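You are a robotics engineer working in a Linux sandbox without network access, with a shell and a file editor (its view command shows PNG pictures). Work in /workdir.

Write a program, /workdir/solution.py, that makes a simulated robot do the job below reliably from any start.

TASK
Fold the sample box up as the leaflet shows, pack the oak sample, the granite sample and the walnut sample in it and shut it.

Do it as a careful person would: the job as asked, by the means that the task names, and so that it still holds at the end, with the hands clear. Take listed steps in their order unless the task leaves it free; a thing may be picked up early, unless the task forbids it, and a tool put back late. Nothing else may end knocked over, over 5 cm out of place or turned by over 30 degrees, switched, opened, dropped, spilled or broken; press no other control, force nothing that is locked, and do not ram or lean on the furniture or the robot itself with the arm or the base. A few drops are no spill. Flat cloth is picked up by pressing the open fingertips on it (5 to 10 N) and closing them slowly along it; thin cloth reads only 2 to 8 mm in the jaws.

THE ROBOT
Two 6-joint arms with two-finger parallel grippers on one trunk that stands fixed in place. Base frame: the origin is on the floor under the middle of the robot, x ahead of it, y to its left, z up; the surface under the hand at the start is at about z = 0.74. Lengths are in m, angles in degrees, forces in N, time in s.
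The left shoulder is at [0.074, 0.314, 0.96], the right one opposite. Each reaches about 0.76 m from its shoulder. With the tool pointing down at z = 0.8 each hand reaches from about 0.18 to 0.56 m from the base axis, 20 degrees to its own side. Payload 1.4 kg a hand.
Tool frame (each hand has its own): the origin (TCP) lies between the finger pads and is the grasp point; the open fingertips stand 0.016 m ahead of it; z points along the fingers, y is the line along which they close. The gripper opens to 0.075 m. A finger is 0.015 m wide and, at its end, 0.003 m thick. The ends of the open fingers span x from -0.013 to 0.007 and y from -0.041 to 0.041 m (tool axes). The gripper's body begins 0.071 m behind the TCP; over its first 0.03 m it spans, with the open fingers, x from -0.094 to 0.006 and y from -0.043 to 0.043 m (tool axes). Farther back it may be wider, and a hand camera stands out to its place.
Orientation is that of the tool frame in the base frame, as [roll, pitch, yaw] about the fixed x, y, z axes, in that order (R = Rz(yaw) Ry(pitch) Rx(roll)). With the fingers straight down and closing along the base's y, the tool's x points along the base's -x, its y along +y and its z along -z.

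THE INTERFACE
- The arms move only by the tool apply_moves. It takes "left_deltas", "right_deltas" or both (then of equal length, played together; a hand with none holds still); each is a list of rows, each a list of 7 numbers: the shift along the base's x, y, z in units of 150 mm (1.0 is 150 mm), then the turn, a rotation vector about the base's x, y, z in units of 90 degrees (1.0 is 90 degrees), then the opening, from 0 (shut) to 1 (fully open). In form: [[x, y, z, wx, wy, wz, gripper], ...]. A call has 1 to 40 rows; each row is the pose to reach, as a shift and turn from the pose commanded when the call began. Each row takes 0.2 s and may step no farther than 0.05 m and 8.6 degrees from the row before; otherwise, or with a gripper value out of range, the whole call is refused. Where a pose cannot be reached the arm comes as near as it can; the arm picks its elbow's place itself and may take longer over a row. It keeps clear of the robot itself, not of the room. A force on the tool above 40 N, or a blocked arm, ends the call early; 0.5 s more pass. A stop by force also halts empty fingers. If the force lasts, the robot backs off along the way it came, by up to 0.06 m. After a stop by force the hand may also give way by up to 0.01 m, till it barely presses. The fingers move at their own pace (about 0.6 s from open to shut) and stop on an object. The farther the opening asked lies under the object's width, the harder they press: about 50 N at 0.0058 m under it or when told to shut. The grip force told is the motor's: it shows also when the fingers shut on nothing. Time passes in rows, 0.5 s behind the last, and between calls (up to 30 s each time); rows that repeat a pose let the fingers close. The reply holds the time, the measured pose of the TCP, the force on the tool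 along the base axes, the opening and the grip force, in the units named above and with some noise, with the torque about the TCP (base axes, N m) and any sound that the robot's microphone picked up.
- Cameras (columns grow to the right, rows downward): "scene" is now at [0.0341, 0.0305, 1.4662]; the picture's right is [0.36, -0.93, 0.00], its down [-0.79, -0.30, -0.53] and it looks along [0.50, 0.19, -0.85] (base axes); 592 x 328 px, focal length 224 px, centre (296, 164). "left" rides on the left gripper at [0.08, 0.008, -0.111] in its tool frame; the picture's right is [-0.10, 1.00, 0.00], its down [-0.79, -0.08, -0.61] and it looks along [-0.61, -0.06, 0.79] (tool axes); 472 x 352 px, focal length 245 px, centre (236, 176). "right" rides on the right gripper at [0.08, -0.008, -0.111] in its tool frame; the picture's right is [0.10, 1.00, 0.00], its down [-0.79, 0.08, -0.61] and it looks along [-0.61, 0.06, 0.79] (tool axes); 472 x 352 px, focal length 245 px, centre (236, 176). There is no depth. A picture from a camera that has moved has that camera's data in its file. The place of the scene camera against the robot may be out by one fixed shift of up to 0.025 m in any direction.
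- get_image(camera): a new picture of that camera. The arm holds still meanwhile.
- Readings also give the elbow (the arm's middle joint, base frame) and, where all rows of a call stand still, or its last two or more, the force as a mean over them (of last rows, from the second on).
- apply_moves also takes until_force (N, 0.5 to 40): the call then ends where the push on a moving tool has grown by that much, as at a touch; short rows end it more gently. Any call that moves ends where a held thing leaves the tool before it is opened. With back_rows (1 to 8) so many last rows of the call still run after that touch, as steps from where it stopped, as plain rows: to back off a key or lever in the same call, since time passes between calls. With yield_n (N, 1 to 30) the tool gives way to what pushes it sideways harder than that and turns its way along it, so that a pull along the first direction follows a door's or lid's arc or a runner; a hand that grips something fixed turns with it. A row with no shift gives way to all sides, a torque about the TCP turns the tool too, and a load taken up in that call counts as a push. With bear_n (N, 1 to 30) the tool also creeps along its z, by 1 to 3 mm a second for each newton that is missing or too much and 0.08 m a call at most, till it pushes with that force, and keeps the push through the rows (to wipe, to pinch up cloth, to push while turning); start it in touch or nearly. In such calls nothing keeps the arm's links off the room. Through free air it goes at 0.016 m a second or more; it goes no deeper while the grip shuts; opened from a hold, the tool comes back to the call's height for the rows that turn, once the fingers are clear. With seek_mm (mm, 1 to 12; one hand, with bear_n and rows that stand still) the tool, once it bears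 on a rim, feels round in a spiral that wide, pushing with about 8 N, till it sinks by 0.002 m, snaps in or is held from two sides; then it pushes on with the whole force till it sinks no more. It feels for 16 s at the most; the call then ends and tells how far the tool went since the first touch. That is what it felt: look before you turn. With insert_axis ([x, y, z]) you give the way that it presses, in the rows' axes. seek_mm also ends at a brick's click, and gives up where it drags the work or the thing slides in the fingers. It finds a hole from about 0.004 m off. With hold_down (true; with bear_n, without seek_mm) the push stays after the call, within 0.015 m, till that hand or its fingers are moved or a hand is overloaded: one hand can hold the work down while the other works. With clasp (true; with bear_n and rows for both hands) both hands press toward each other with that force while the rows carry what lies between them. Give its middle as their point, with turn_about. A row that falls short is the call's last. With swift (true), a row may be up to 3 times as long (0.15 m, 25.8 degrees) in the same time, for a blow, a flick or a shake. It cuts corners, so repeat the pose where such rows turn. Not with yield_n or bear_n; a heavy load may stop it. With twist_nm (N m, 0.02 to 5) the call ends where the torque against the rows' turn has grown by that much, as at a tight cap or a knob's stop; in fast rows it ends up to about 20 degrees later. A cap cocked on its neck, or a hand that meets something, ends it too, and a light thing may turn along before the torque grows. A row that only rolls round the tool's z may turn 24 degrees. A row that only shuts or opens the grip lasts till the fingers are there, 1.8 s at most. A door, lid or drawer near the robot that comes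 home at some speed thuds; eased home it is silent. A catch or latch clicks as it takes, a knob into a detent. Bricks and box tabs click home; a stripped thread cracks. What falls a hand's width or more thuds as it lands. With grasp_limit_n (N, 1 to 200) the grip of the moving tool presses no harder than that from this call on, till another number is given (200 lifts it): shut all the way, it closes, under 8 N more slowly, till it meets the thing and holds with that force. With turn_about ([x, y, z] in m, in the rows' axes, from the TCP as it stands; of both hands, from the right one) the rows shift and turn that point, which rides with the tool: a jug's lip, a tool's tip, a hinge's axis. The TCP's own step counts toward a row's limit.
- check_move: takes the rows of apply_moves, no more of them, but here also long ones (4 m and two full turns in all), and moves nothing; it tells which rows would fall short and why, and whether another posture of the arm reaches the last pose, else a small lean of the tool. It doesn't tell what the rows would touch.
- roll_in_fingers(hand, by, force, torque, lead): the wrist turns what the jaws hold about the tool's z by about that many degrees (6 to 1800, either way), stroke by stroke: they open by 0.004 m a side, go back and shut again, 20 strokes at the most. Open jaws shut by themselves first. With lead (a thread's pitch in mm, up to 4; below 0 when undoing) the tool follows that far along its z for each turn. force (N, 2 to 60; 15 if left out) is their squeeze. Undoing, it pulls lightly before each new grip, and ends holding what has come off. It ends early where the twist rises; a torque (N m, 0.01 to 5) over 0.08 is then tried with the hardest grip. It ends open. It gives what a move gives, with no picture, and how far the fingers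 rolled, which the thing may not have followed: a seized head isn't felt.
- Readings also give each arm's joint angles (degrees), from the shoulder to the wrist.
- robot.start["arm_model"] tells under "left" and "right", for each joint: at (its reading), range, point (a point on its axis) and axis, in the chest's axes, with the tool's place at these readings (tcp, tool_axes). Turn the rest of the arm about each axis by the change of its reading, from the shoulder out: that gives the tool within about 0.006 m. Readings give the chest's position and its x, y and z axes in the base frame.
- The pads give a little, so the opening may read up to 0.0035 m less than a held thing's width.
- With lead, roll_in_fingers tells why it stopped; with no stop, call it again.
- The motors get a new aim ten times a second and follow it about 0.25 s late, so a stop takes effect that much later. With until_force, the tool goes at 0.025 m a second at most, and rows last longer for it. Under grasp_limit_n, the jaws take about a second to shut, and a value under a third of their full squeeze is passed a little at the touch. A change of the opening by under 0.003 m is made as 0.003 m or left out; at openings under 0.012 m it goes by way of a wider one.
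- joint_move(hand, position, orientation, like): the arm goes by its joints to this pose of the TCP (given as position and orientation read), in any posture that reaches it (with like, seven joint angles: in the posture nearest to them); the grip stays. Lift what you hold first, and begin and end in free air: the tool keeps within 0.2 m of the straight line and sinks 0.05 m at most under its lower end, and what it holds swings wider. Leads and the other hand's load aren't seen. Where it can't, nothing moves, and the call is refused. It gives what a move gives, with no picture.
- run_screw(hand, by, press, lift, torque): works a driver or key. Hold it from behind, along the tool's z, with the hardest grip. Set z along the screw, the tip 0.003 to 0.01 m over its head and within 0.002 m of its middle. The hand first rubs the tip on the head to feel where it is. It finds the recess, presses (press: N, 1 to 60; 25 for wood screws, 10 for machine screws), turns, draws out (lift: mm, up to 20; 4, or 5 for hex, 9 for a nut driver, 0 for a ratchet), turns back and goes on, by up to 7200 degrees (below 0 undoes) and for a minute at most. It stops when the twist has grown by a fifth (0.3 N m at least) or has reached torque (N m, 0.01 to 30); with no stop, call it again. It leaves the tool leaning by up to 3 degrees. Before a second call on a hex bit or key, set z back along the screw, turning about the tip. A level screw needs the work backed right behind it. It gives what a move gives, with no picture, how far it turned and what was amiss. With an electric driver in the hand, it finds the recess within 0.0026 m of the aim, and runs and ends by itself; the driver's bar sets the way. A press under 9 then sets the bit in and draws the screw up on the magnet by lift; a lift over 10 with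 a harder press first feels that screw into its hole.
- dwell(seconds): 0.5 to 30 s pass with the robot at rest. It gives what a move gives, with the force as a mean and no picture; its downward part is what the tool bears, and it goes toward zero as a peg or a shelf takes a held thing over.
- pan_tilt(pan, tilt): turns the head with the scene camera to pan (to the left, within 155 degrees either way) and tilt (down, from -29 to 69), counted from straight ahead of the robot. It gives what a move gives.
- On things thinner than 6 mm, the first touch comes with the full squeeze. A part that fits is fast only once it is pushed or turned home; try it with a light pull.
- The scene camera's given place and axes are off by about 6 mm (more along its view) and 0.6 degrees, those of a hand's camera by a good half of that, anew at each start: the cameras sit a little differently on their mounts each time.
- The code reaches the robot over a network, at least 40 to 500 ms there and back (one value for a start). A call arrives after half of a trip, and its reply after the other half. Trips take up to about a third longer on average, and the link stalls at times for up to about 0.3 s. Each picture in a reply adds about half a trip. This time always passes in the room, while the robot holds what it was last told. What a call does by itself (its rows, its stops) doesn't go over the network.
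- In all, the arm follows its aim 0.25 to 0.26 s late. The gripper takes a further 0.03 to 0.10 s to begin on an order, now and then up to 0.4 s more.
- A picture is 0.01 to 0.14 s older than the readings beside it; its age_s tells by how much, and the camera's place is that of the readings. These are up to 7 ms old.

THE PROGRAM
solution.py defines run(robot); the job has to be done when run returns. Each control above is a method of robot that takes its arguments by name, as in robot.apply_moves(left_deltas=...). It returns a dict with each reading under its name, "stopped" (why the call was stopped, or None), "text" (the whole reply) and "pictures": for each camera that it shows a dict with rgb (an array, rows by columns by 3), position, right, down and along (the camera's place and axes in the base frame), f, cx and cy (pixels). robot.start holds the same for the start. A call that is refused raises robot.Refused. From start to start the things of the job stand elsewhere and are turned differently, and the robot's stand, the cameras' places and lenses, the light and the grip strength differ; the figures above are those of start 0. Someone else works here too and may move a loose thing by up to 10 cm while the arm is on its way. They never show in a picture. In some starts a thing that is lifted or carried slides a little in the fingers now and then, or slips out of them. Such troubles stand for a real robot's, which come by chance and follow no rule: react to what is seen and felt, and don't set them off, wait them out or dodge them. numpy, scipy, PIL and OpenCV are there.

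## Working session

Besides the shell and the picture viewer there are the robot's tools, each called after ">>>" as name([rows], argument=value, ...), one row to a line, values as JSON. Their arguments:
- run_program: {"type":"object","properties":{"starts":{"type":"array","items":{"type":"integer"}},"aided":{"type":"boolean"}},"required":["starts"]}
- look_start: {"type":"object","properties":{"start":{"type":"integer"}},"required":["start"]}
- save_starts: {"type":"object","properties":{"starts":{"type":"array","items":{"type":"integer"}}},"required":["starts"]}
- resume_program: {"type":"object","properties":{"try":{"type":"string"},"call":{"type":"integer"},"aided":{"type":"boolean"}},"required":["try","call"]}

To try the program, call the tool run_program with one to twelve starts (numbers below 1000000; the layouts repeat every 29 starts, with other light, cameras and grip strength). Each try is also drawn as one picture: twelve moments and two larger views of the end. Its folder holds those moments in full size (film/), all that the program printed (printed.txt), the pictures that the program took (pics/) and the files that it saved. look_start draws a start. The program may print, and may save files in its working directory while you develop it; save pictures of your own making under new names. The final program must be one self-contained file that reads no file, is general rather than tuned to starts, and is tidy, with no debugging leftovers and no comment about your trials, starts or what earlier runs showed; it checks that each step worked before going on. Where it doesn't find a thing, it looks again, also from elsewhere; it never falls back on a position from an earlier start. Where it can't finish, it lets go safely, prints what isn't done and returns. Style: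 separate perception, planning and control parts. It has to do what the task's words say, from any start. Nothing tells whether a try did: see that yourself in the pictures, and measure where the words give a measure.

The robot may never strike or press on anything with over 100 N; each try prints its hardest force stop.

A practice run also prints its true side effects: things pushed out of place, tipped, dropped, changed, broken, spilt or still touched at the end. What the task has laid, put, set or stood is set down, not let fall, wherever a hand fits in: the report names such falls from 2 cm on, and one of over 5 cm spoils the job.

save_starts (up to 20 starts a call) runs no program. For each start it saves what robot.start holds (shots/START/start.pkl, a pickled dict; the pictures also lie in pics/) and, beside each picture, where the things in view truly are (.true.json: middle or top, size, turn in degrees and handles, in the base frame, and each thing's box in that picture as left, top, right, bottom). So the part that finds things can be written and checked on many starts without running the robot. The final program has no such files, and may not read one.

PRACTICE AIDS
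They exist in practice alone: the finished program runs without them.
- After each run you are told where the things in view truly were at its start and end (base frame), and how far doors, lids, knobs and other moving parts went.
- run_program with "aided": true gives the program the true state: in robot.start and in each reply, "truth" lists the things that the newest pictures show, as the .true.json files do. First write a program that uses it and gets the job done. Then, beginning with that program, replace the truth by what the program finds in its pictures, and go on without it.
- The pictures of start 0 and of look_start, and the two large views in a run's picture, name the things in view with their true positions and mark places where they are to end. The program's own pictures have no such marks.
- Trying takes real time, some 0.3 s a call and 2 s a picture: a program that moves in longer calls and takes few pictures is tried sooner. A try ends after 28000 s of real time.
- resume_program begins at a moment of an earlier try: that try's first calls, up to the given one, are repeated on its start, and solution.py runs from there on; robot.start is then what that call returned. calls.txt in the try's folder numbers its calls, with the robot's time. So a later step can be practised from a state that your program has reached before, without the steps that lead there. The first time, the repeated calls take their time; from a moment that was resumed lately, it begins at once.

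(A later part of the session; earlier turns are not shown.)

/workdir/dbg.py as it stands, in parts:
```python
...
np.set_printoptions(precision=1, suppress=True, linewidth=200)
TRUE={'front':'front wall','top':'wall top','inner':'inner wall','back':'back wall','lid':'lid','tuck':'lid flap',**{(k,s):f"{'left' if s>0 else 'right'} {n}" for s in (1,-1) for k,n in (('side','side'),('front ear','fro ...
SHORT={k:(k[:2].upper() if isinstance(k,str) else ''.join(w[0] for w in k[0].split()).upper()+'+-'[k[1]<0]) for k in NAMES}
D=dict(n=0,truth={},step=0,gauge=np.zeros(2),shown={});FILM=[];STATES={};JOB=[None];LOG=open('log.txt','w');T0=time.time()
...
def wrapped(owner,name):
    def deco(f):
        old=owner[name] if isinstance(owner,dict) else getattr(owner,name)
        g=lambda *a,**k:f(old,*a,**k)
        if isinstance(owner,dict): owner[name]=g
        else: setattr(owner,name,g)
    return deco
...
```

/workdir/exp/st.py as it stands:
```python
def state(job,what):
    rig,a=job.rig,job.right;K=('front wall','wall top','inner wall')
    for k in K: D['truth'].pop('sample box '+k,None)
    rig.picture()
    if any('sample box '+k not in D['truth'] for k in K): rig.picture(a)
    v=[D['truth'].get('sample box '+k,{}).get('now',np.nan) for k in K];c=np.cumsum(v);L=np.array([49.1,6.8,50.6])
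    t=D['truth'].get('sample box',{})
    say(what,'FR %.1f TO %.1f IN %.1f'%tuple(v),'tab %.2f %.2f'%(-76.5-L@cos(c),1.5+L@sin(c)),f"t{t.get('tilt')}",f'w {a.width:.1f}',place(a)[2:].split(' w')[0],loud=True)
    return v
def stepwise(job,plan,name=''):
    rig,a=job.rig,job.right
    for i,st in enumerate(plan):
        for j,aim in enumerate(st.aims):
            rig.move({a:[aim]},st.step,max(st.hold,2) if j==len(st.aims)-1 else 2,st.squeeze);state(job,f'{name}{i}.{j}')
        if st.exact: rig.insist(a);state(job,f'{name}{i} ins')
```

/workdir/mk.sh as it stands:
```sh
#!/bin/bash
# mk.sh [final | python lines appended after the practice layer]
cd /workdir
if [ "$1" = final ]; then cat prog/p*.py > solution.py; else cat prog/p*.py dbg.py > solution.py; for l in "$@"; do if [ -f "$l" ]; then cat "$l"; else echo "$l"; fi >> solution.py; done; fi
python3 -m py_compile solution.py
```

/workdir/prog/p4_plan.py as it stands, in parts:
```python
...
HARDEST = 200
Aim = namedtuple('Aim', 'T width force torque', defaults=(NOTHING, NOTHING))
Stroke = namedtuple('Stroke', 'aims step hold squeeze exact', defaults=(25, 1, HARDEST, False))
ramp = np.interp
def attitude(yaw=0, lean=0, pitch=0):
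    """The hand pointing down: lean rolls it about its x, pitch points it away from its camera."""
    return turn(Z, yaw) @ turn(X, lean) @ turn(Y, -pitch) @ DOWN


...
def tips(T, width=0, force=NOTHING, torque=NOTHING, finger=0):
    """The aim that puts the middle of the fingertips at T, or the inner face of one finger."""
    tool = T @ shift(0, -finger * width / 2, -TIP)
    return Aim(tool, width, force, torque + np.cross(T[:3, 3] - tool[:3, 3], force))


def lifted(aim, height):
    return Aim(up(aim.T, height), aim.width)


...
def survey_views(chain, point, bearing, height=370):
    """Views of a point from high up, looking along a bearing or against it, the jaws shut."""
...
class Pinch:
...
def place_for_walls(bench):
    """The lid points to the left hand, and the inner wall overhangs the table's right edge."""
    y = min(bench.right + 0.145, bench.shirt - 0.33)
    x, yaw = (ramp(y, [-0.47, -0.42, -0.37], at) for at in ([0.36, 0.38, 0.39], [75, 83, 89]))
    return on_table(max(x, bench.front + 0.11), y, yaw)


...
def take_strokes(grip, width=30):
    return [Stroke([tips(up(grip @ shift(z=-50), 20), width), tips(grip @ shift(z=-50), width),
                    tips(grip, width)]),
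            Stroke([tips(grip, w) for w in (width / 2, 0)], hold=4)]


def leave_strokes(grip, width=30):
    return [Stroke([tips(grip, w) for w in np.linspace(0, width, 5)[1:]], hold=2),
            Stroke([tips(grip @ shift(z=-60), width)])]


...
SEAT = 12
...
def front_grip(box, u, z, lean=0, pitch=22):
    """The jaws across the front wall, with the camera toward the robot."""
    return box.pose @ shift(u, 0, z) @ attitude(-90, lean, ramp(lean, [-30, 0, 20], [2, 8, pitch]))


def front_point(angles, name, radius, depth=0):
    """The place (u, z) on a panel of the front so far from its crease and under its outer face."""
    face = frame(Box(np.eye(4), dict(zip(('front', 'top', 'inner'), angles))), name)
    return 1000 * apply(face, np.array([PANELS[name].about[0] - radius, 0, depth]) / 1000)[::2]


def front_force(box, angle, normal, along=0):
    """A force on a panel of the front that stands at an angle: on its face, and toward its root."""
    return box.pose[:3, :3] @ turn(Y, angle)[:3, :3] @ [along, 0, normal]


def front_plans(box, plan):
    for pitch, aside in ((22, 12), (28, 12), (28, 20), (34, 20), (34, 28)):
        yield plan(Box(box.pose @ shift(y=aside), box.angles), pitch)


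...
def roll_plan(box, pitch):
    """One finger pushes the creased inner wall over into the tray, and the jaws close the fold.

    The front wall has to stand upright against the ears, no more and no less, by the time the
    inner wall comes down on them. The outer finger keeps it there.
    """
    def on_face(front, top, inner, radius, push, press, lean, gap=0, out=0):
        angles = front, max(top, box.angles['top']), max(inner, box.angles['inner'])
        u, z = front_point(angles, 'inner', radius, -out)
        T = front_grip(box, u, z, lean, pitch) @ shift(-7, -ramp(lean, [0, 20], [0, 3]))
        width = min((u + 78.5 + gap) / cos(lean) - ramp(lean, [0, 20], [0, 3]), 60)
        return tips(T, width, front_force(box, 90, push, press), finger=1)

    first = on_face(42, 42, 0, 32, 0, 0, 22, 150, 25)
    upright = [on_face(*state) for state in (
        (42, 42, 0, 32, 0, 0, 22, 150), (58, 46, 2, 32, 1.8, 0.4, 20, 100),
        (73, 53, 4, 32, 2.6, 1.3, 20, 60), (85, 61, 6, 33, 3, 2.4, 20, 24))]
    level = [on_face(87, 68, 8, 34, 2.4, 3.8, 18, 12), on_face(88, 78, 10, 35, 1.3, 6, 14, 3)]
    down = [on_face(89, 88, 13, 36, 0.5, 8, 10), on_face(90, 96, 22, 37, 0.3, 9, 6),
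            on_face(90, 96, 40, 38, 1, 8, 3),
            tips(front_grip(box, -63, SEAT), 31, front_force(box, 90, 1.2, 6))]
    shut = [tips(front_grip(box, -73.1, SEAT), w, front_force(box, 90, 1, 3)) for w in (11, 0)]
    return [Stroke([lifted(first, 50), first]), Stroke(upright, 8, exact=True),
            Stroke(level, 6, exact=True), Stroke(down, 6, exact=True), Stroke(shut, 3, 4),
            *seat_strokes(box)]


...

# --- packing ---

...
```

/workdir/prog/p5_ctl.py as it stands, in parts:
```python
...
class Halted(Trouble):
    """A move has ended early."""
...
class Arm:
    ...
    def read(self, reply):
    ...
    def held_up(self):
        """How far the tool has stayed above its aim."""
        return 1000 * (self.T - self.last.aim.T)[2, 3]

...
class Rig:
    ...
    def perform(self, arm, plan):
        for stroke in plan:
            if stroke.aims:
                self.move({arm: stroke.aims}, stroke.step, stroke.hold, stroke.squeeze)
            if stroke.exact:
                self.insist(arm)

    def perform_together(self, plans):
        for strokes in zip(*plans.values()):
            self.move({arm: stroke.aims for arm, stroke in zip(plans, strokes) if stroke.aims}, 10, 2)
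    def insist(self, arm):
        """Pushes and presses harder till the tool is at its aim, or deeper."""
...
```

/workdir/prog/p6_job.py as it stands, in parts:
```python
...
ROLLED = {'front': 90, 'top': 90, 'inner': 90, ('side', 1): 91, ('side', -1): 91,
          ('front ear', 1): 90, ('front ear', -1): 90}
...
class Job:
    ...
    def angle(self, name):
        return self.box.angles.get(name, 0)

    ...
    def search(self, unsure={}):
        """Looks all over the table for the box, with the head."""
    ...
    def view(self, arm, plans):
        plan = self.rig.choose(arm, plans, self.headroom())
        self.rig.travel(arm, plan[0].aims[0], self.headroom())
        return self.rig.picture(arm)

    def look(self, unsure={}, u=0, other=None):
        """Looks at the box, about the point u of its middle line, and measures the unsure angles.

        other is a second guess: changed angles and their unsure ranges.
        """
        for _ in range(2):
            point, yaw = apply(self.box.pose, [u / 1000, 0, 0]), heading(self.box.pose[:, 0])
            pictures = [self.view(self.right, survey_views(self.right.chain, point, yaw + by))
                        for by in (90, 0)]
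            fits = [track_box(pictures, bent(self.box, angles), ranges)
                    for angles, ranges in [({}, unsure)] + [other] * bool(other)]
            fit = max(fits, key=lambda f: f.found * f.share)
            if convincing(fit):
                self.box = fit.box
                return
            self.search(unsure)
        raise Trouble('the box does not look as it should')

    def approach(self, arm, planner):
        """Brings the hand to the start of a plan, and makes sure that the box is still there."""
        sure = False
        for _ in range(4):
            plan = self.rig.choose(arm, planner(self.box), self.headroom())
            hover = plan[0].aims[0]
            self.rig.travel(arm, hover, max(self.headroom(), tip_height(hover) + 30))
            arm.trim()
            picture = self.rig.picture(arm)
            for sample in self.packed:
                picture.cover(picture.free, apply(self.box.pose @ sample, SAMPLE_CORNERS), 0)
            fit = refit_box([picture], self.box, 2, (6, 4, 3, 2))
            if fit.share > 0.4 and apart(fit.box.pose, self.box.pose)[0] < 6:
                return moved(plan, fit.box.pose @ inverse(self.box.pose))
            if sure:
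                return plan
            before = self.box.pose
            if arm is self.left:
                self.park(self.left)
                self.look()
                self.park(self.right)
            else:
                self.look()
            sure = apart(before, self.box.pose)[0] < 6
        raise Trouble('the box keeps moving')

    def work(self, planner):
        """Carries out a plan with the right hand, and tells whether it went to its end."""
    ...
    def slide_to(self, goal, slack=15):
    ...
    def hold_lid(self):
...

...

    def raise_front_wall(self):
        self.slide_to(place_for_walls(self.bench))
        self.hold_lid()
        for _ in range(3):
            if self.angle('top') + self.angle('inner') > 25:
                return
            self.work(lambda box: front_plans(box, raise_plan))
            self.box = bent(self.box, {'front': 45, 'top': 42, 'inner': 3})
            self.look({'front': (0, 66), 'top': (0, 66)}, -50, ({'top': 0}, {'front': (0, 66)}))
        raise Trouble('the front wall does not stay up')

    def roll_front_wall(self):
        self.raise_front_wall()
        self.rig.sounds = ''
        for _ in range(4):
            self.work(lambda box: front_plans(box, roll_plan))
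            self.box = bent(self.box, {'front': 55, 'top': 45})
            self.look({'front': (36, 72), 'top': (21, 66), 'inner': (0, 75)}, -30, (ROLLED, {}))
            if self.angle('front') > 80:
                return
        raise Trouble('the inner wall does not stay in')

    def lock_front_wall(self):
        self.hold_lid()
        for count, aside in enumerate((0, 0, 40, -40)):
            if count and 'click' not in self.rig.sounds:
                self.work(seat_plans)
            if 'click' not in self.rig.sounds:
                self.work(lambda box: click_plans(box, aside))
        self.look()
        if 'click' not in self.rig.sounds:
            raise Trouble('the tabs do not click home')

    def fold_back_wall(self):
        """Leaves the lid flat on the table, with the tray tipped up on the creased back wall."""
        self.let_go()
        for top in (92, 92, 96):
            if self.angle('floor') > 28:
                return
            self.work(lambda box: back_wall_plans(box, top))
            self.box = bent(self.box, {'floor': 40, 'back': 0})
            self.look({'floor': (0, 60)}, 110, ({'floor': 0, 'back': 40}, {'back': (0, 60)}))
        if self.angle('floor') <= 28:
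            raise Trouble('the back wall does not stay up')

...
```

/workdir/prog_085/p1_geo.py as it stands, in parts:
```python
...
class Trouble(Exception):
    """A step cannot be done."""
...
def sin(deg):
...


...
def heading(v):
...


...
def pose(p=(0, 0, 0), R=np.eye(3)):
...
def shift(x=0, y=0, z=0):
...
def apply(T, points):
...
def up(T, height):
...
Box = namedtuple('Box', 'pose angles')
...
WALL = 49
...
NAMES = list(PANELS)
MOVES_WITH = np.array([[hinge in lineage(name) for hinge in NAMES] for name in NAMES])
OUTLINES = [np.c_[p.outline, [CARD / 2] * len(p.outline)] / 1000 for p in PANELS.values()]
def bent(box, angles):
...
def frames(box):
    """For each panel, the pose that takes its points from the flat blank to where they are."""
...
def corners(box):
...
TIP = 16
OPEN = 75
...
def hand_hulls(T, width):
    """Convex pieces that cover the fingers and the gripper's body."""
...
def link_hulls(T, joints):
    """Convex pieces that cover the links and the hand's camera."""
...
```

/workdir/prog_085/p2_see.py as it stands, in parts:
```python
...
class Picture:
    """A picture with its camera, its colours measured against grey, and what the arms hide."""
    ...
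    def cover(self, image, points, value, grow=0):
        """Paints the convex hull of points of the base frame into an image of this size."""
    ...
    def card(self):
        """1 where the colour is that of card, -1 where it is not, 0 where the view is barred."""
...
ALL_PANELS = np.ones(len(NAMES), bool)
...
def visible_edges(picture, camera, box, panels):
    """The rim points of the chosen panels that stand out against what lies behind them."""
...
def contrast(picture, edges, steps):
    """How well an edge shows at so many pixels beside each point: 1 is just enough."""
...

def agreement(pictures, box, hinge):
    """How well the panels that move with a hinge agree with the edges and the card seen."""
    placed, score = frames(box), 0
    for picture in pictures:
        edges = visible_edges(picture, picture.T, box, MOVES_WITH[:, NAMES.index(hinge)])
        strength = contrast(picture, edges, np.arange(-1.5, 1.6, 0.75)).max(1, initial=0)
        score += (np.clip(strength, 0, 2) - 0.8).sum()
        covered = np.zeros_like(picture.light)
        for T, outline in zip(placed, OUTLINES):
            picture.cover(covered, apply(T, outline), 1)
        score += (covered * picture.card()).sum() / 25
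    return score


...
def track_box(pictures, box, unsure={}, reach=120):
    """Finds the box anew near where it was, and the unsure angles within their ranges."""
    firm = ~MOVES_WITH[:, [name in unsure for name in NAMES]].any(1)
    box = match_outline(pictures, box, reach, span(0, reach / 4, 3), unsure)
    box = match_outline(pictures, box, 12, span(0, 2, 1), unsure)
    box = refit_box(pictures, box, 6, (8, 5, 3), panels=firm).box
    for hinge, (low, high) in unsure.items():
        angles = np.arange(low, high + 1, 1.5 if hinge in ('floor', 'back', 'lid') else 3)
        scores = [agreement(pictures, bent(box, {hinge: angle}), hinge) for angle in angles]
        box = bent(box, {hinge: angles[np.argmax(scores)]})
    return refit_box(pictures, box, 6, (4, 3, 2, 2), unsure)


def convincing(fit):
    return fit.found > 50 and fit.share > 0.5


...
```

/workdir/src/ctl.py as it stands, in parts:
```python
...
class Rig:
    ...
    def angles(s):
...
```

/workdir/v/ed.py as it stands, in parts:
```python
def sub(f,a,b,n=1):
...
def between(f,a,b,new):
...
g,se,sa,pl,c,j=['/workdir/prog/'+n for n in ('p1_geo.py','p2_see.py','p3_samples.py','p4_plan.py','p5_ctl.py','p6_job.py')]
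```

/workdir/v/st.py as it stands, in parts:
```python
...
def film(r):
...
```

```bash
cd /workdir; for s in 119 120 122 124 126 132 175; do echo == $s; awk '/STEP 4/{p=1} /STEP 5/{p=0} p' runs/086_start$s/log.txt | grep -v "track\|check" | awk '/look/{n++} n>=2 && n<3' | cut -c1-130 | head -22; done
```

```text
== 119
[307] look at 0.397 -0.337 90 off [-1. -0.] -0.5 t0 FR 43/48 TO 41/44
[310]   hover 137 0.71 [-1.2 -3.1  0.5]
[311]     r tip [-171   -1   65] err [ 3 -2  3] [0 0 1] F [0 1 2] w60/60 
[312]     before r tip [-74   1  62] err [ 4 -1 -1] [0 0 0] F [-6 -2  1] w57/56
[314]     r tip [-76   1  62] err [ 2 -1 -1] [1 1 0] F [-2 -3  1] w57/56 
[315]     before r tip [-67   1  53] err [-4 -1  1] [0 1 0] F [-4 -1  6] w44/44
[316]     r tip [-64   1  52] err [-1 -1  0] [1 1 0] F [-5 -2  5] w43/44 
[317]     before r tip [-63   3  11] err [ 1 -6 -2] [-1  0  0] F [-1  1  7] w32/31
[318]     r tip [-63   6   7] err [ 1 -2 -5] [0 1 0] F [-1 -3  5] w31/31 
[319]     r tip [-75   5   9] err [ 0 -3 -3] [0 0 0] F [0 2 1] w8/0 
[320]     r tip [-76   4   8] err [-1 -4  3] [0 0 0] F [-1 -2  4] w8/0 
[321]     r tip [-80   3   7] err [-6 -5  2] [-1  1  0] F [-2 -1  2] w70/70 
[322]     r tip [-75  15  65] err [-1 -1  0] [0 0 0] F [ 1  0 -2] w71/70 
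== 120
[382] look at 0.395 -0.334 91 off [-0.6  0. ] -0.4 t0 FR 41/47 TO 41/44
[385]   hover 149 0.82 [-1.6 -1.5  0.3]
[386]     r tip [-174    2   64] err [ 1 -1  2] [0 0 0] F [ 1 -1  1] w60/60 
[387]     before r tip [-75   3  63] err [ 4 -1  0] [ 0 -1  0] F [-4 -3 -1] w56/56
[388]     r tip [-75   3  63] err [3 0 0] [ 0 -1  0] F [-2  0  1] w57/56 
[389]     before r tip [-64   4  50] err [-1  0 -2] [0 0 0] F [0 2 4] w44/44
[389]     r tip [-64   4  50] err [-1  0 -2] [0 0 0] F [0 2 4] w44/44 
[390]     before r tip [-62   4  14] err [ 3 -6  1] [-1 -1  0] F [-2  0  8] w31/31
[391]     r tip [-63  11   7] err [ 2  1 -5] [0 0 0] F [-1 -2  5] w32/31 
[392]     r tip [-73   9   8] err [ 1 -1 -4] [ 0 -1  0] F [1 4 0] w8/0 
[393]     r tip [-75   9   7] err [-1 -1  2] [0 0 0] F [2 3 4] w9/0 
[394]     r tip [-75   9   7] err [ 0 -1  2] [ 0 -1  0] F [ 1 -1  0] w70/70 
[395]     r tip [-73  16  64] err [ 2 -3  0] [0 0 0] F [ 1  0 -3] w70/70 
== 122
[337] look at 0.393 -0.333 91 off [ 1.9 -1.9] 0.3 t0 FR 45/48 TO 38/42
[340]   hover 128 0.75 [-1.7 -0.3  0.2]
[341]     r tip [-178    4   63] err [-2 -1  1] [0 0 0] F [-1 -1  2] w60/60 
[342]     before r tip [-73   6  61] err [ 5  1 -2] [ 0 -1  0] F [-5 -3  1] w57/56
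[344]     r tip [-78   6  61] err [ 1  1 -1] [0 0 0] F [0 1 0] w57/56 
[345]     before r tip [-65   6  54] err [-3  1  2] [0 0 0] F [-5 -3  5] w44/44
[346]     r tip [-65   6  53] err [-2  1  1] [0 1 0] F [-4  0  7] w44/44 
[347]     before r tip [-61  10  12] err [ 3 -2  0] [ 0 -1  0] F [-1 -1  8] w30/31
[348]     r tip [-63  12   8] err [ 2  0 -4] [0 0 0] F [0 1 5] w30/31 
[349]     r tip [-72  12   9] err [ 2  0 -3] [ 0 -1  0] F [2 4 4] w8/0 
[350]     r tip [-74  12   9] err [1 0 4] [ 0 -1  0] F [0 0 6] w8/0 
[351]     r tip [-74  12   3] err [ 1  1 -2] [ 0 -1  0] F [0 0 1] w70/70 
[352]     r tip [-73  20  65] err [1 0 1] [ 0 -1  0] F [ 1 -1 -2] w70/70 
== 124
[293] look at 0.398 -0.349 91 off [-1.4 -0.9] -0.8 t0 FR 43/48 TO 38/41
[296]   hover 157 0.86 [-1.5 -0.8  0.2]
[297]     r tip [-176    4   60] err [-1  0 -2] [0 0 0] F [-2  0  0] w60/60 
[298]     before r tip [-77   3  62] err [ 2 -2 -1] [0 0 0] F [-5 -3  1] w57/56
[298]     r tip [-77   3  62] err [ 2 -2 -1] [0 0 0] F [-5 -3  1] w57/56 
[299]     before r tip [-68   3  57] err [-6 -2  4] [ 0  2 -1] F [-4  0  7] w43/44
[301]     r tip [-66   4  52] err [-3  0  0] [ 0  2 -1] F [-7  0 11] w43/44 
[302]     before r tip [-62   6  11] err [ 3 -5 -1] [-1  0  0] F [-2  0  7] w31/31
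[303]     r tip [-63   9   9] err [ 2 -2 -3] [0 0 0] F [-1 -2  6] w31/31 
[304]     r tip [-73   8   9] err [ 2 -3 -3] [-1  0  0] F [-1  0  2] w8/0 
[305]     r tip [-74   8   9] err [ 0 -3  4] [-1  0  0] F [ 0 -2  5] w8/0 
[306]     r tip [-78  10   5] err [-3 -1  0] [0 1 0] F [-1 -1  2] w70/70 
[307]     r tip [-76  19  62] err [-1  0 -2] [0 0 0] F [ 1  1 -3] w70/70 
== 126
[333] look at 0.398 -0.287 90 off [ 1.8 -0.6] -0.7 t0 FR 41/48 TO 44/47
[336]   hover 154 0.83 [-0.9 -3.6  0.7]
[337]     r tip [-174    0   63] err [-1  0  1] [0 0 0] F [-1 -1  2] w60/60 
[338]     before r tip [-73   3  62] err [ 4  2 -1] [ 1 -1  0] F [-5 -4  1] w57/56
[340]     r tip [-77   2  62] err [ 1  1 -1] [0 0 0] F [-1 -1  1] w57/56 
[341]     before r tip [-66   3  52] err [-4  1 -1] [1 1 0] F [-2  3  5] w44/44
[342]     r tip [-62   2  51] err [-1  1 -1] [1 1 0] F [-1  2  6] w44/44 
[343]     before r tip [-64   5  10] err [ 0 -3 -2] [ 0  0 -1] F [-1  2  5] w31/31
[343]     r tip [-64   5  10] err [ 0 -3 -2] [ 0  0 -1] F [-1  2  5] w31/31 
[344]     r tip [-74   4  10] err [ 0 -3 -2] [0 0 0] F [1 3 2] w8/0 
[345] says: heard: click, click
[345]     r tip [-76   4   7] err [-2 -3  2] [-1  0 -1] F [1 4 4] w9/0 
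[346]     r tip [-78   4   7] err [-4 -4  2] [-1  1  0] F [0 0 3] w70/70 
[347]     r tip [-74  15  65] err [ 0 -1  1] [0 0 0] F [ 0  1 -2] w70/70 
== 132
[316] look at 0.385 -0.447 84 off [0.1 0.7] -0.6 t0 FR 42/47 TO 42/45
[319]   hover 167 0.87 [-0.6 -2.8  0.7]
[320]     r tip [-173   -2   63] err [ 1 -2  1] [0 0 0] F [0 0 2] w60/60 
[321]     before r tip [-72   3  61] err [ 5  1 -2] [ 0 -1  0] F [-5 -3  0] w57/56
[323]     r tip [-77   3  61] err [ 1  1 -2] [0 1 0] F [-2 -2  1] w57/56 
[324]     before r tip [-65   3  52] err [-3  1  0] [0 1 0] F [-3 -1  4] w44/44
[325]     r tip [-63   2  52] err [-1  0  0] [0 1 0] F [-5 -1  4] w44/44 
[326]     before r tip [-63   5  11] err [ 1 -3 -2] [-1  1  0] F [-2  0  6] w30/31
[327]     r tip [-63   7   8] err [ 1 -1 -4] [0 1 0] F [-3 -3  7] w30/31 
[328]     r tip [-74   6   8] err [ 0 -2 -4] [-1  0  0] F [ 0 -1  2] w8/0 
[329]     r tip [-76   6   9] err [-2 -2  4] [-1  1 -1] F [1 0 4] w8/0 
[330]     r tip [-75   6   8] err [-1 -2  3] [-1  1 -1] F [ 0 -1  2] w70/70 
[331]     r tip [-74  18  65] err [0 1 0] [0 0 0] F [ 2  0 -3] w70/70 
== 175
[294] look at 0.380 -0.449 83 off [-3.2  0.8] -0.3 t0 FR 44/48 TO 38/43
[297]   hover 146 0.76 [-1.3 -1.  -0.1]
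[298]     r tip [-176    4   63] err [-1  0  2] [0 0 0] F [-1 -1  1] w60/60 
[299]     before r tip [-75   5  60] err [ 3  1 -3] [1 0 0] F [-7 -2  0] w57/56
[299]     r tip [-75   5  60] err [ 3  1 -3] [1 0 0] F [-7 -2  0] w57/56 
[300]     before r tip [-66   5  53] err [-4  0  1] [0 2 0] F [-4 -1  6] w43/44
[302]     r tip [-64   5  53] err [-2  1  0] [0 1 0] F [-3  1  7] w43/44 
[303]     before r tip [-63   6  10] err [ 2 -4 -2] [-1  0  0] F [-1 -1  6] w31/31
[304]     r tip [-63   9   8] err [ 2 -2 -4] [0 1 0] F [-1 -2  6] w31/31 
[305]     r tip [-74   8   9] err [ 1 -3 -3] [0 0 0] F [1 3 3] w9/0 
[306]     r tip [-76   8   9] err [-1 -3  4] [-1  0  0] F [ 0 -1  6] w9/0 
[307]     r tip [-73  11   4] err [ 2 -1 -1] [0 0 0] F [0 0 2] w70/70 
[308]     r tip [-72  20  62] err [ 2  1 -3] [0 0 0] F [ 1  0 -2] w70/70 
```

```bash
cd /workdir; for s in 147 119 124 126 132 175; do echo == $s; awk '/STEP 1/{p=1} /STEP 5/{p=0} p' runs/086_start$s/log.txt | grep "look\|STEP\|pinch" | sed 's/at 0.*t[0-9]\+//' | cut -c1-110 | tr '\n' ';' | sed 's/\[[0-9]*\] //g;s/anchor [0-9]*//g;s/pinch (.side., /p(/g'; echo; done; grep -h "ear turns" -o runs/086_start147/printed.txt; ls runs/086_start147
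```

```text
== 147
STEP 1 folding up the far side 52s;p(-1) 0->50 ;look  S- 17/18;p(-1) 17->68 ;look  S- 28/29;p(-1) 28->132 ;look  S- 65/66;look ;p(-1) 65->157 ;look  S- 76/76;p(-1) 76->157 ;look  S- 80/80 FE- -1/-2 BE- -3/-3;p(-1) 80->159 ;look  S- 83/82 FE- -6/-6 BE- -7/-6;p(-1) 83->161 ;look  S- 85/85;STEP 2 folding up the near side 356s;p(1) 0->50 ;look  S+ 15/14;p(1) 15->65 ;look  S+ 26/26;p(1) 26->132 ;look  S+ 63/63;p(1) 63->157 ;look  S+ 74/75 FE+ -1/-4 BE+ -3/-4;p(1) 74->157 ;look  S+ 78/80;p(1) 78->159 ;look  S+ 82/82 FE+ -9/-10 BE+ -9/-10;p(1) 82->161 ;look  S+ 84/84;p(1) 84->163 ;look ;STEP 3 folding in the front ears 644s;look ;look ;look  FE+ 90/88;look  FE- 90/-8;STEP 4 rolling over the front wall 794s;look  FR 54/0 S+ 78/77 S- 80/80 FE- 91/89;look  FR 46/48 TO 37/42;look  FR 94/44 TO 90/48 IN 90/7 S+ 86/86 S- 86/85;
== 119
STEP 1 folding up the far side 54s;p(-1) 0->50 ;look  S- 16/18;p(-1) 16->66 ;look  S- 27/28;p(-1) 27->132 ;look  S- 66/66;look ;p(-1) 65->157 ;look  S- 77/76 FE- -4/-4 BE- -4/-4;p(-1) 77->157 ;look  S- 79/79;p(-1) 79->159 ;look  S- 83/83 FE- -11/-10 BE- -10/-10;p(-1) 83->161 ;look ;STEP 2 folding up the near side 387s;p(1) 0->50 ;look  S+ 16/17;p(1) 16->66 ;look  S+ 28/28;p(1) 28->133 ;look  S+ 63/63;p(1) 63->157 ;look  S+ 74/74;p(1) 74->157 ;look  S+ 79/79 FE+ -7/-6 BE+ -6/-6;p(1) 79->159 ;look  S+ 82/82 FE+ -10/-10 BE+ -10/-10;p(1) 82->161 ;look  S+ 86/84;STEP 3 folding in the front ears 660s;look ;look ;look  S+ 83/82 FE+ 92/87;look  FE+ 92/87 FE- 93/-9;STEP 4 rolling over the front wall 833s;look  FR 56/0 TO 0/16 FE+ 92/87 FE- 91/87;look  FR 43/48 TO 41/44;look  FR 89/42 TO 91/70 IN 90/108 S+ 87/88 FE+ 89/90 S- 91/88;
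== 124
STEP 1 folding up the far side 51s;p(-1) 0->50 ;look  S- 17/19;p(-1) 17->68 ;look  S- 29/30;p(-1) 29->132 ;look  S- 68/68;look ;p(-1) 68->157 ;look  S- 77/78 FE- -3/-3 BE- -3/-4;p(-1) 77->157 ;look  S- 82/82 FE- -7/-6 BE- -7/-6;p(-1) 82->159 ;look  S- 85/84 FE- -11/-10 BE- -11/-10;STEP 2 folding up the near side 336s;p(1) 0->50 ;look  S+ 15/16;p(1) 15->65 ;look  S+ 27/28;p(1) 27->133 ;look  S+ 60/61;p(1) 60->157 ;look  S+ 75/75;p(1) 75->157 ;look  S+ 81/80 FE+ -9/-9 BE+ -9/-9;p(1) 81->159 ;look  S+ 84/83;p(1) 84->161 ;look  S+ 86/86 FE+ -13/-12 BE+ -12/-12;STEP 3 folding in the front ears 608s;look ;look ;look  FE+ 87/86;look  S- 83/82 FE- 88/89;STEP 4 rolling over the front wall 771s;look  FR 55/0 TO 0/15 S+ 81/81;look  FR 43/48 TO 38/41;look  FR 52/42 TO 49/53 IN 67/63 S+ 86/86 S- 87/86;look  FR 47/52 TO 60/36 IN 43/63 FE+ 90/86;look  FR 46/51 TO 58/25 IN 36/63;look  FR 45/51 TO 58/23 IN 48/63;look  FR 44/51 TO 58/23 IN 48/63;look  FR 44/51 TO 58/23 IN 48/63;look  FR 45/51 TO 57/23 IN 32/63;
== 126
STEP 1 folding up the far side 56s;p(-1) 0->50 ;look  S- 14/18;p(-1) 14->64 ;look  S- 27/29;p(-1) 27->132 ;look  S- 67/68;look ;p(-1) 67->157 ;look  S- 74/75;p(-1) 74->157 ;look  S- 78/78;p(-1) 78->159 ;look  S- 80/80 FE- -4/-4 BE- -5/-4;p(-1) 80->161 ;look  S- 82/82;p(-1) 82->163 ;look  S- 85/84 FE- -9/-9 BE- -10/-9;STEP 2 folding up the near side 451s;look ;p(1) 0->50 ;look  S+ 14/15;p(1) 14->64 ;look  S+ 25/26;p(1) 25->132 ;look  S+ 63/63;p(1) 63->157 ;look  S+ 74/74;p(1) 74->157 ;look  S+ 79/79 FE+ -7/-7 BE+ -7/-7;p(1) 79->159 ;look  S+ 83/82 FE+ -11/-10 BE+ -10/-10;p(1) 83->161 ;look  S+ 85/85 FE+ -13/-13 BE+ -13/-13;STEP 3 folding in the front ears 774s;look ;look ;look  S+ 81/81 FE+ 91/88;look  S- 83/82 FE- 88/-9;STEP 4 rolling over the front wall 979s;look  FR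 44/0 TO 21/-0 FE- 89/88;look  FR 41/48 TO 44/47;look  FR 91/39 TO 90/80 IN 90/1 S+ 88/89 FE+ 87/90 S- 90/89;STEP 10 packing the oak sample 1968s;STEP 11 packing the granite sample 2040s;STEP 12 packing the walnut sample 2101s;STEP 13 shutting the lid 2169s;look  TO 88/80 IN 87/99 BA 89/88 LI 87/95 TU 90/85 BE+ 86/89 FE- 85/90;
== 132
STEP 1 folding up the far side 52s;p(-1) 0->50 ;look  S- 17/18;p(-1) 17->68 ;look  S- 29/30;p(-1) 29->132 ;look  S- 66/67;look ;p(-1) 66->157 ;look  S- 76/76;p(-1) 76->157 ;look  S- 80/80 FE- -7/-6 BE- -6/-6;p(-1) 80->159 ;look  S- 83/83 FE- -10/-8 BE- -9/-8;p(-1) 83->161 ;look  S- 86/85;STEP 2 folding up the near side 521s;p(1) 0->50 ;look  S+ 16/17;p(1) 16->66 ;look  S+ 26/28;p(1) 26->133 ;look  S+ 64/66;p(1) 64->157 ;look  S+ 75/76;p(1) 75->157 ;look  S+ 79/80 FE+ -7/-7 BE+ -6/-7;p(1) 79->159 ;look  S+ 82/83 FE+ -12/-12 BE+ -11/-12;p(1) 82->161 ;look  S+ 86/85 FE+ -14/-14 BE+ -14/-14;STEP 3 folding in the front ears 782s;look ;look ;look  S+ 83/82 FE+ 91/88;look ;look  FE- 92/91;STEP 4 rolling over the front wall 977s;look  FR 55/0 S+ 85/85;look  FR 42/47 TO 42/45;look  FR 92/40 TO 90/70 IN 90/108 S+ 89/88 FE+ 87/90 S- 90/88;
== 175
STEP 1 folding up the far side 51s;p(-1) 0->50 ;look  S- 17/19;p(-1) 17->68 ;look  S- 30/31;p(-1) 30->132 ;look  S- 68/68;look ;p(-1) 69->157 ;look  S- 77/77;p(-1) 77->157 ;look  S- 82/81 FE- -8/-7 BE- -8/-7;p(-1) 82->159 ;look  S- 84/84;STEP 2 folding up the near side 313s;p(1) 0->50 ;look  S+ 16/16;p(1) 16->66 ;look  S+ 27/28;p(1) 27->133 ;look  S+ 66/68;p(1) 66->157 ;look  S+ 76/77 FE+ -3/-4 BE+ -3/-4;p(1) 76->157 ;look  S+ 79/81 FE+ -6/-7 BE+ -6/-7;p(1) 79->159 ;look  S+ 82/83 FE+ -9/-10 BE+ -9/-10;p(1) 82->161 ;look ;STEP 3 folding in the front ears 565s;look ;look ;look  S+ 79/80 FE+ 92/89;look  FE- 91/90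;STEP 4 rolling over the front wall 723s;look  FR 54/0 TO 0/16;look  FR 44/48 TO 38/43;look  FR 50/42 TO 62/53 IN 52/62 S+ 85/85;look  FR 43/52 TO 63/22 IN 36/67 FE- 92/88;look  FR 46/52 TO 57/22 IN 38/67 FE- 92/90;look  FR 46/52 TO 57/22 IN 37/67;look  FR 45/51 TO 57/22 IN 39/67;look  FR 44/51 TO 57/22 IN 39/67;look  FR 46/51 TO 57/22 IN 37/67;
calls.txt
film
film.pkl
film.png
log.txt
pics
printed.txt
solution.py
states.pkl
```

```bash
cd /workdir; cat v/ed.py; cat > v/guess.py <<'P'
exec(open('/workdir/v/st.py').read())
import re
ROLL={'front':90,'top':90,'inner':90,('side',1):91,('side',-1):91,('front ear',1):90,('front ear',-1):90}
def total(pictures,box):
    s=0
    for p in pictures:
        e=visible_edges(p,p.T,box,ALL_PANELS)
        st=contrast(p,e,np.arange(-1.5,1.6,0.75)).max(1,initial=0)
        cov=np.zeros_like(p.light)
        for c in corners(box): p.cover(cov,c,1)
        s=s+np.array([(np.clip(st,0,2)-0.8).sum(),(cov*p.card()).sum()/25])
    return s
def pic(f):
    p=Picture(f['raw'],f['grey']);p.T=f['T'].copy()
    for T,w,j in f['hands']:
        for h in hand_hulls(T,w*1000)+([] if np.linalg.norm(T[:3,3]-p.T[:3,3])<0.2 else link_hulls(T,j)): p.cover(p.free,h,0,3)
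    return p
if __name__=='__main__':
  for r in sys.argv[1:]:
    F=film(r);k=0
    for i,f in enumerate(F):
        tr=f.get('tracks',[])
        if f['step']==4 and len(tr)==2 and 'inner' in tr[0]['unsure'] and k<2:
            k+=1
            ps=[pic(F[i-1]),pic(f)];box=Box(*tr[0]['box']);T={t['name'][11:]:t.get('now') for g in F[i-1:i+1] for t in g['truth']}
            print(r,f['n'],[T.get(n) for n in ('front wall','wall top','inner wall')])
            for ang,un in (({'front':45,'top':45,'inner':5},{'front':(36,60),'inner':(-21,30)}),({'front':45,'top':50,'inner':60},{'front':(36,60),'inner':(30,75)}),(ROLL,{})):
                fit=track_box(ps,bent(box,ang),un)
                qs=[copy.copy(p) for p in ps]
                for q,c in zip(qs,fit.cameras): q.T=c
                t=total(qs,fit.box)
                print('   ',[round(fit.box.angles[n]) for n in ('front','top','inner')],fit.found,f'{fit.share:.2f} fs {fit.found*fit.share:.0f}',t,round(t.sum()))
P
python3 v/guess.py 086_start147 086_start119 086_start124 086_start122 086_start175 086_start126 086_start120 086_start132
```

```text
def sub(f,a,b,n=1):
    s=open(f).read();assert s.count(a)>=1,(f,a);open(f,'w').write(s.replace(a,b) if n==0 else s.replace(a,b,n))
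def between(f,a,b,new):
    s=open(f).read();i=s.index(a);k=s.index(b,i);open(f,'w').write(s[:i]+new+s[k:])
g,se,sa,pl,c,j=['/workdir/prog/'+n for n in ('p1_geo.py','p2_see.py','p3_samples.py','p4_plan.py','p5_ctl.py','p6_job.py')]
086_start147 339 [None, 47.9, 7.2]
    [50, 45, 12] 381 0.70 fs 268 [ 522.5 2447.9] 2970
    [52, 50, 52] 339 0.66 fs 223 [ 442.9 2417.4] 2860
    [94, 90, 90] 388 0.78 fs 302 [ 505.7 2332.8] 2838
086_start119 328 [None, 69.9, 108.1]
    [57, 45, 23] 358 0.68 fs 243 [ 454.3 1877.7] 2332
    [59, 50, 62] 316 0.58 fs 184 [ 376.5 1883.7] 2260
    [89, 91, 90] 387 0.72 fs 278 [ 622.5 1995. ] 2617
086_start124 313 [None, 53.0, 62.7]
    [53, 45, 7] 370 0.67 fs 248 [ 495.4 2364.4] 2860
    [52, 50, 64] 432 0.84 fs 364 [ 598.3 2371.4] 2970
    [90, 90, 90] 325 0.62 fs 202 [ 375.2 2245.6] 2621
086_start124 330 [None, 36.2, 62.8]
    [52, 45, 8] 382 0.70 fs 266 [ 537.7 2403.7] 2941
    [48, 50, 52] 445 0.83 fs 369 [ 626.7 2412.2] 3039
    [92, 90, 90] 374 0.72 fs 268 [ 479.5 2265.6] 2745
086_start122 358 [None, 51.7, 63.0]
    [52, 45, 5] 371 0.68 fs 252 [ 485.8 2357. ] 2843
    [51, 50, 65] 431 0.83 fs 359 [ 607.2 2369.9] 2977
    [89, 90, 90] 321 0.61 fs 194 [ 402.7 2238. ] 2641
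086_start122 378 [None, 21.1, 67.3]
    [49, 45, 9] 422 0.78 fs 327 [ 562.2 2350.6] 2913
    [47, 49, 43] 476 0.84 fs 400 [ 654.2 2361.1] 3015
    [90, 90, 90] 367 0.70 fs 256 [ 543.  2215.9] 2759
086_start175 314 [None, 52.7, 61.9]
    [53, 45, 8] 366 0.65 fs 240 [ 470.  2443.1] 2913
    [52, 51, 63] 424 0.81 fs 344 [ 598.2 2462. ] 3060
    [89, 90, 90] 324 0.61 fs 197 [ 370.3 2336.5] 2707
086_start175 334 [None, 22.0, 67.0]
    [48, 46, 47] 470 0.81 fs 382 [ 652.7 2475.1] 3128
    [44, 49, 49] 457 0.80 fs 364 [ 650.7 2477.6] 3128
    [92, 90, 90] 217 0.41 fs 89 [ 294.6 2257.9] 2552
086_start126 353 [None, 79.9, None]
    [56, 45, 26] 366 0.66 fs 241 [ 493.4 2090.4] 2584
    [51, 50, 30] 373 0.72 fs 268 [ 471.9 2079.8] 2552
    [91, 90, 90] 411 0.79 fs 325 [ 605.6 2211.3] 2817
086_start120 401 [None, 76.9, 102.6]
    [56, 45, 23] 360 0.69 fs 250 [ 507.7 2139.4] 2647
    [53, 49, 24] 371 0.71 fs 265 [ 487.9 2132.2] 2620
    [91, 90, 90] 407 0.77 fs 313 [ 614.1 2258.4] 2873
086_start132 337 [None, 69.9, 108.0]
    [61, 45, 21] 374 0.70 fs 263 [ 504.8 2158.1] 2663
    [46, 50, 61] 380 0.70 fs 264 [ 466.2 2124. ] 2590
    [92, 90, 90] 429 0.81 fs 346 [ 620.9 2265.8] 2887
```

```bash
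cd /workdir; cp -r prog prog_092; python3 - <<'P'
exec(open('/workdir/v/ed.py').read())
sub(se,'''def agreement(pictures, box, hinge):
    """How well the panels that move with a hinge agree with the edges and the card seen."""
    placed, score = frames(box), 0
    for picture in pictures:
        edges = visible_edges(picture, picture.T, box, MOVES_WITH[:, NAMES.index(hinge)])
        strength = contrast(picture, edges, np.arange(-1.5, 1.6, 0.75)).max(1, initial=0)
        score += (np.clip(strength, 0, 2) - 0.8).sum()
        covered = np.zeros_like(picture.light)
        for T, outline in zip(placed, OUTLINES):
            picture.cover(covered, apply(T, outline), 1)
''','''def agreement(pictures, box, panels=ALL_PANELS):
    """How well the box agrees with the card seen, and the chosen panels with the edges."""
    outlines, score = corners(box), 0
    for picture in pictures:
        edges = visible_edges(picture, picture.T, box, panels)
        strength = contrast(picture, edges, np.arange(-1.5, 1.6, 0.75)).max(1, initial=0)
        score += (np.clip(strength, 0, 2) - 0.8).sum()
        covered = np.zeros_like(picture.light)
        for outline in outlines:
            picture.cover(covered, outline, 1)
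''')
sub(se,'''        scores = [agreement(pictures, bent(box, {hinge: angle}), hinge) for angle in angles]
''','''        panels = MOVES_WITH[:, NAMES.index(hinge)]
        scores = [agreement(pictures, bent(box, {hinge: angle}), panels) for angle in angles]
''')
sub(se,'''def convincing(fit):''','''def best_fit(pictures, fits):
    def score(fit):
        settled = [copy.copy(picture) for picture in pictures]
        for picture, camera in zip(settled, fit.cameras):
            picture.T = camera
        return agreement(settled, fit.box)

    return max(fits, key=score)


def convincing(fit):''')
P
cat > v/guess2.py <<'P'
__name__='x';exec(open('/workdir/v/guess.py').read())
K={'front':'front wall','top':'wall top','back':'back wall','lid':'lid'}
for r in sys.argv[1:]:
    F=film(r)
    for i,f in enumerate(F):
        tr=f.get('tracks',[])
        if len(tr)==2 and 'inner' not in tr[0]['unsure']:
            ps=[pic(F[i-1]),pic(f)];T={t['name'][11:]:t.get('now',t.get('tilt')) for g in F[i-1:i+1] for t in g['truth'] if t['name'].startswith('sample box')}
            fits=[track_box(ps,Box(*t['box']),t['unsure']) for t in tr]
            a=int(np.argmax([x.found*x.share for x in fits]));b=[x is best_fit(ps,fits) for x in fits].index(True)
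            ks=list({*tr[0]['unsure'],*tr[1]['unsure']})
            print(r[-3:],f['n'],'old',a,'new',b,'DIFF'*(a!=b),[{k:round(x.box.angles[k]) for k in ks} for x in fits],{k:T.get(K.get(k,'')) for k in ks})
P
python3 v/guess2.py 086_start126 086_start120 086_start132 084_start121 084_start125 086_start147 086_start175
```

```text
126 319 old 0 new 0  [{'top': 21, 'front': 44}, {'top': 0, 'front': 55}] {'top': None, 'front': None}
126 333 old 0 new 0  [{'top': 44, 'front': 41}, {'top': 0, 'front': 67}] {'top': 46.8, 'front': None}
126 400 old 0 new 0  [{'back': 0, 'floor': 39}, {'back': 1, 'floor': 0}] {'back': 38.7, 'floor': 39}
126 561 old 0 new 0  [{'back': 38, 'floor': 0}, {'back': 0, 'floor': 20}] {'back': 36.8, 'floor': 0}
126 656 old 1 new 1  [{'back': 90, 'lid': 85}, {'back': 89, 'lid': 87}] {'back': 87.6, 'lid': 94.7}
120 368 old 1 new 1  [{'top': 23, 'front': 43}, {'top': 0, 'front': 56}] {'top': 16.6, 'front': None}
120 382 old 0 new 0  [{'top': 41, 'front': 41}, {'top': 0, 'front': 66}] {'top': 44.1, 'front': None}
120 456 old 0 new 0  [{'back': 0, 'floor': 39}, {'back': -4, 'floor': 0}] {'back': 38.5, 'floor': 38}
120 640 old 0 new 0  [{'back': 36, 'floor': 0}, {'back': 0, 'floor': 59}] {'back': 35.0, 'floor': 0}
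120 735 old 1 new 1  [{'back': 88, 'lid': 90}, {'back': 89, 'lid': 85}] {'back': 87.4, 'lid': 92.9}
132 302 old 1 new 1  [{'top': 27, 'front': 40}, {'top': 0, 'front': 55}] {'top': None, 'front': None}
132 316 old 0 new 0  [{'top': 42, 'front': 42}, {'top': 0, 'front': 68}] {'top': 45.2, 'front': None}
132 420 old 0 new 0  [{'back': 0, 'floor': 39}, {'back': 0, 'floor': 0}] {'back': 38.8, 'floor': 39}
121 356 old 1 new 1  [{'top': 29, 'front': 40}, {'top': 0, 'front': 57}] {'top': None, 'front': None}
121 370 old 0 new 0  [{'top': 42, 'front': 41}, {'top': 0, 'front': 65}] {'top': 44.3, 'front': None}
121 465 old 0 new 0  [{'back': 0, 'floor': 38}, {'back': -3, 'floor': 0}] {'back': 38.3, 'floor': 38}
121 651 old 0 new 0  [{'back': 37, 'floor': 0}, {'back': 0, 'floor': 19}] {'back': 34.8, 'floor': 0}
121 881 old 1 new 1  [{'back': 91, 'lid': 84}, {'back': 91, 'lid': 82}] {'back': 87.5, 'lid': 94.5}
125 320 old 1 new 1  [{'top': 29, 'front': 38}, {'top': 0, 'front': 55}] {'top': 19.6, 'front': None}
125 334 old 0 new 0  [{'top': 43, 'front': 41}, {'top': 0, 'front': 67}] {'top': 48.3, 'front': None}
125 428 old 0 new 0  [{'back': 0, 'floor': 38}, {'back': 4, 'floor': 0}] {'back': 38.6, 'floor': 38}
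125 577 old 0 new 0  [{'back': 36, 'floor': 0}, {'back': 0, 'floor': 10}] {'back': 35.7, 'floor': 0}
125 689 old 0 new 0  [{'back': 84, 'lid': 90}, {'back': 89, 'lid': 85}] {'back': 87.4, 'lid': 92.6}
147 305 old 1 new 1  [{'top': 32, 'front': 32}, {'top': 0, 'front': 54}] {'top': None, 'front': None}
147 319 old 0 new 0  [{'top': 37, 'front': 46}, {'top': 0, 'front': 68}] {'top': 41.5, 'front': None}
175 280 old 1 new 1  [{'top': 26, 'front': 37}, {'top': 0, 'front': 54}] {'top': 16.4, 'front': None}
175 294 old 0 new 0  [{'top': 38, 'front': 44}, {'top': 0, 'front': 67}] {'top': 42.9, 'front': None}
```

```bash
cd /workdir; python3 - <<'P'
exec(open('/workdir/v/ed.py').read())
between(pl,'''    first = on_face(42, 42, 0, 32, 0, 0, 22, 150, 25)''','''# --- packing ---''','''    def behind(front, radius, depth, push):
        T = front_grip(box, *front_point((front, 0, 0), 'front', radius), 22, pitch)
        return tips(T @ shift(z=depth), OPEN, front_force(box, front, push), finger=-1)

    if box.angles['top'] + box.angles['inner'] < 80:
        first = on_face(42, 42, 0, 32, 0, 0, 22, 150, 25)
        upright = [on_face(*state) for state in (
            (42, 42, 0, 32, 0, 0, 22, 150), (58, 46, 2, 32, 1.8, 0.4, 20, 100),
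            (73, 53, 4, 32, 2.6, 1.3, 20, 60), (85, 61, 6, 33, 3, 2.4, 20, 24))]
        level = [on_face(87, 68, 8, 34, 2.4, 3.8, 18, 12), on_face(88, 78, 10, 35, 1.3, 6, 14, 3)]
    else:
        upright = [behind(*state) for state in
                   ((42, WALL, 8, 0), (60, WALL, 10, 2), (75, 40, 0, 3.5), (88, 40, 0, 5))]
        first = Aim(pose(-0.012 * box.pose[:3, 0]) @ upright[0].T, OPEN)
        level = [on_face(88, 0, 0, 36, 5, 0, 12, 0, 6), on_face(89, 68, 0, 36, 2, 4, 10)]
    down = [on_face(89, 88, 13, 36, 0.5, 8, 10), on_face(90, 96, 22, 37, 0.3, 9, 6),
            on_face(90, 96, 40, 38, 1, 8, 3),
            tips(front_grip(box, -63, SEAT), 31, front_force(box, 90, 1.2, 6))]
    shut = [tips(front_grip(box, -73.1, SEAT), w, front_force(box, 90, 1, 3)) for w in (11, 0)]
    return [Stroke([lifted(first, 50), first]), Stroke(upright, 8, exact=True),
            Stroke(level, 6, exact=True), Stroke(down, 6, exact=True), Stroke(shut, 3, 4),
            *seat_strokes(box)]


def seat_strokes(box):
    """Leans inward with the rolled wall in the jaws: the fold shears, and the tabs enter the slots."""
    def leaning(lean):
        return tips(front_grip(box, -68.6, SEAT, -lean), 9 + 35 * sin(lean), -8 * Z,
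                    0.5 * min(lean / 3, 1) * box.pose[:3, 1], 1)._replace(width=0)

    return [Stroke([leaning(lean) for lean in np.linspace(0, 13, 10)], 3, 4, 20),
            *leave_strokes(leaning(13).T @ shift(z=TIP), 44)]


def seat_plans(box):
    yield take_strokes(front_grip(box, -73.1, SEAT), 50) + seat_strokes(box)


def click_plans(box):
    """Presses on the top of the rolled wall, so that its tabs go home."""
    T = box.pose @ shift(-72, 0, 54) @ attitude(-30)
    yield [Stroke([tips(up(T, 40)), tips(T)], 12),
           *(Stroke([tips(T, force=-press * Z)], hold=3, firm=True) for press in (8, 16, 28)),
           Stroke([tips(T), tips(up(T, 40))])]


''')
sub(pl,"""Stroke = namedtuple('Stroke', 'aims step hold squeeze exact', defaults=(25, 1, HARDEST, False))""",
"""Stroke = namedtuple('Stroke', 'aims step hold squeeze exact firm',
                    defaults=(25, 1, HARDEST, False, False))""")
sub(c,"""            if stroke.exact:
                self.insist(arm)
""","""            if stroke.exact:
                self.insist(arm)
            if stroke.firm and arm.held_up() < -12:
                raise Halted('what the hand presses on gives way')
""")
between(j,"    def look(self","    def approach(",'''    def look(self, unsure={}, u=0, *others):
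        """Looks at the box, about the point u of its middle line, and measures the unsure angles.

        others are further guesses: changed angles and their unsure ranges.
        """
        for _ in range(2):
            point, yaw = apply(self.box.pose, [u / 1000, 0, 0]), heading(self.box.pose[:, 0])
            pictures = [self.view(self.right, survey_views(self.right.chain, point, yaw + by))
                        for by in (90, 0)]
            fit = best_fit(pictures, [track_box(pictures, bent(self.box, angles), ranges)
                                      for angles, ranges in (({}, unsure), *others)])
            if convincing(fit):
                self.box = fit.box
                return
            self.search(unsure)
        raise Trouble('the box does not look as it should')

''')
between(j,"    def raise_front_wall(self","    def fold_back_wall(",'''    def raise_front_wall(self):
        self.slide_to(place_for_walls(self.bench))
        self.hold_lid()
        for _ in range(4):
            if self.angle('top') + self.angle('inner') > 33:
                return
            self.work(lambda box: front_plans(box, raise_plan))
            self.box = bent(self.box, {'front': 45, 'top': 42, 'inner': 3})
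            self.look({'front': (0, 66), 'top': (0, 66)}, -50, ({'top': 0}, {'front': (0, 66)}))
        raise Trouble('the front wall does not stay up')

    def look_at_front(self):
        """The wall is rolled, or has sprung back with its inner wall little or much bent."""
        self.box = bent(self.box, {'front': 45, 'top': 45, 'inner': 5})
        self.look({'front': (36, 60), 'inner': (-21, 30)}, -30, (ROLLED, {}),
                  ({'top': 50, 'inner': 60}, {'front': (36, 60), 'inner': (30, 75)}))

    def roll_front_wall(self):
        for _ in range(5):
            if self.angle('front') > 80:
                return
            self.raise_front_wall()
            self.work(lambda box: front_plans(box, roll_plan))
            self.look_at_front()
        raise Trouble('the inner wall does not stay in')

    def lock_front_wall(self):
        for _ in range(4):
            self.roll_front_wall()
            self.hold_lid()
            self.work(click_plans)
            self.look_at_front()
            if self.angle('front') > 80:
                if 'click' in self.rig.sounds:
                    return
                self.work(seat_plans)
                self.look_at_front()
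        raise Trouble('the tabs do not click home')

''')
P
cat > exp/x9.py <<'P'
_seat=seat_strokes
def seat_strokes(box):
    if D.get('popped'): return _seat(box)
    high, low = front_grip(box, -73.1, SEAT), front_grip(box, -73.1, 5)
    push = [tips(high, 0, -16 * Z)] * 4 + [tips(low, 0, -16 * Z)] * 3
    return [Stroke(push + [tips(low)], 4, 1, 14), *leave_strokes(low, 70)]
@wrapped(Job,'look_at_front')
def _(old,s):
    old(s);D['popped']=1
@wrapped(Rig,'perform')
def _(old,s,arm,plan):
    for st in plan:
        old(s,arm,[st])
        if D.get('popped') and arm is s.right: state(JOB[0],'   ')
P
./mk.sh "STOP=6" exp/st.py exp/x9.py
```

```text
(no output)
```

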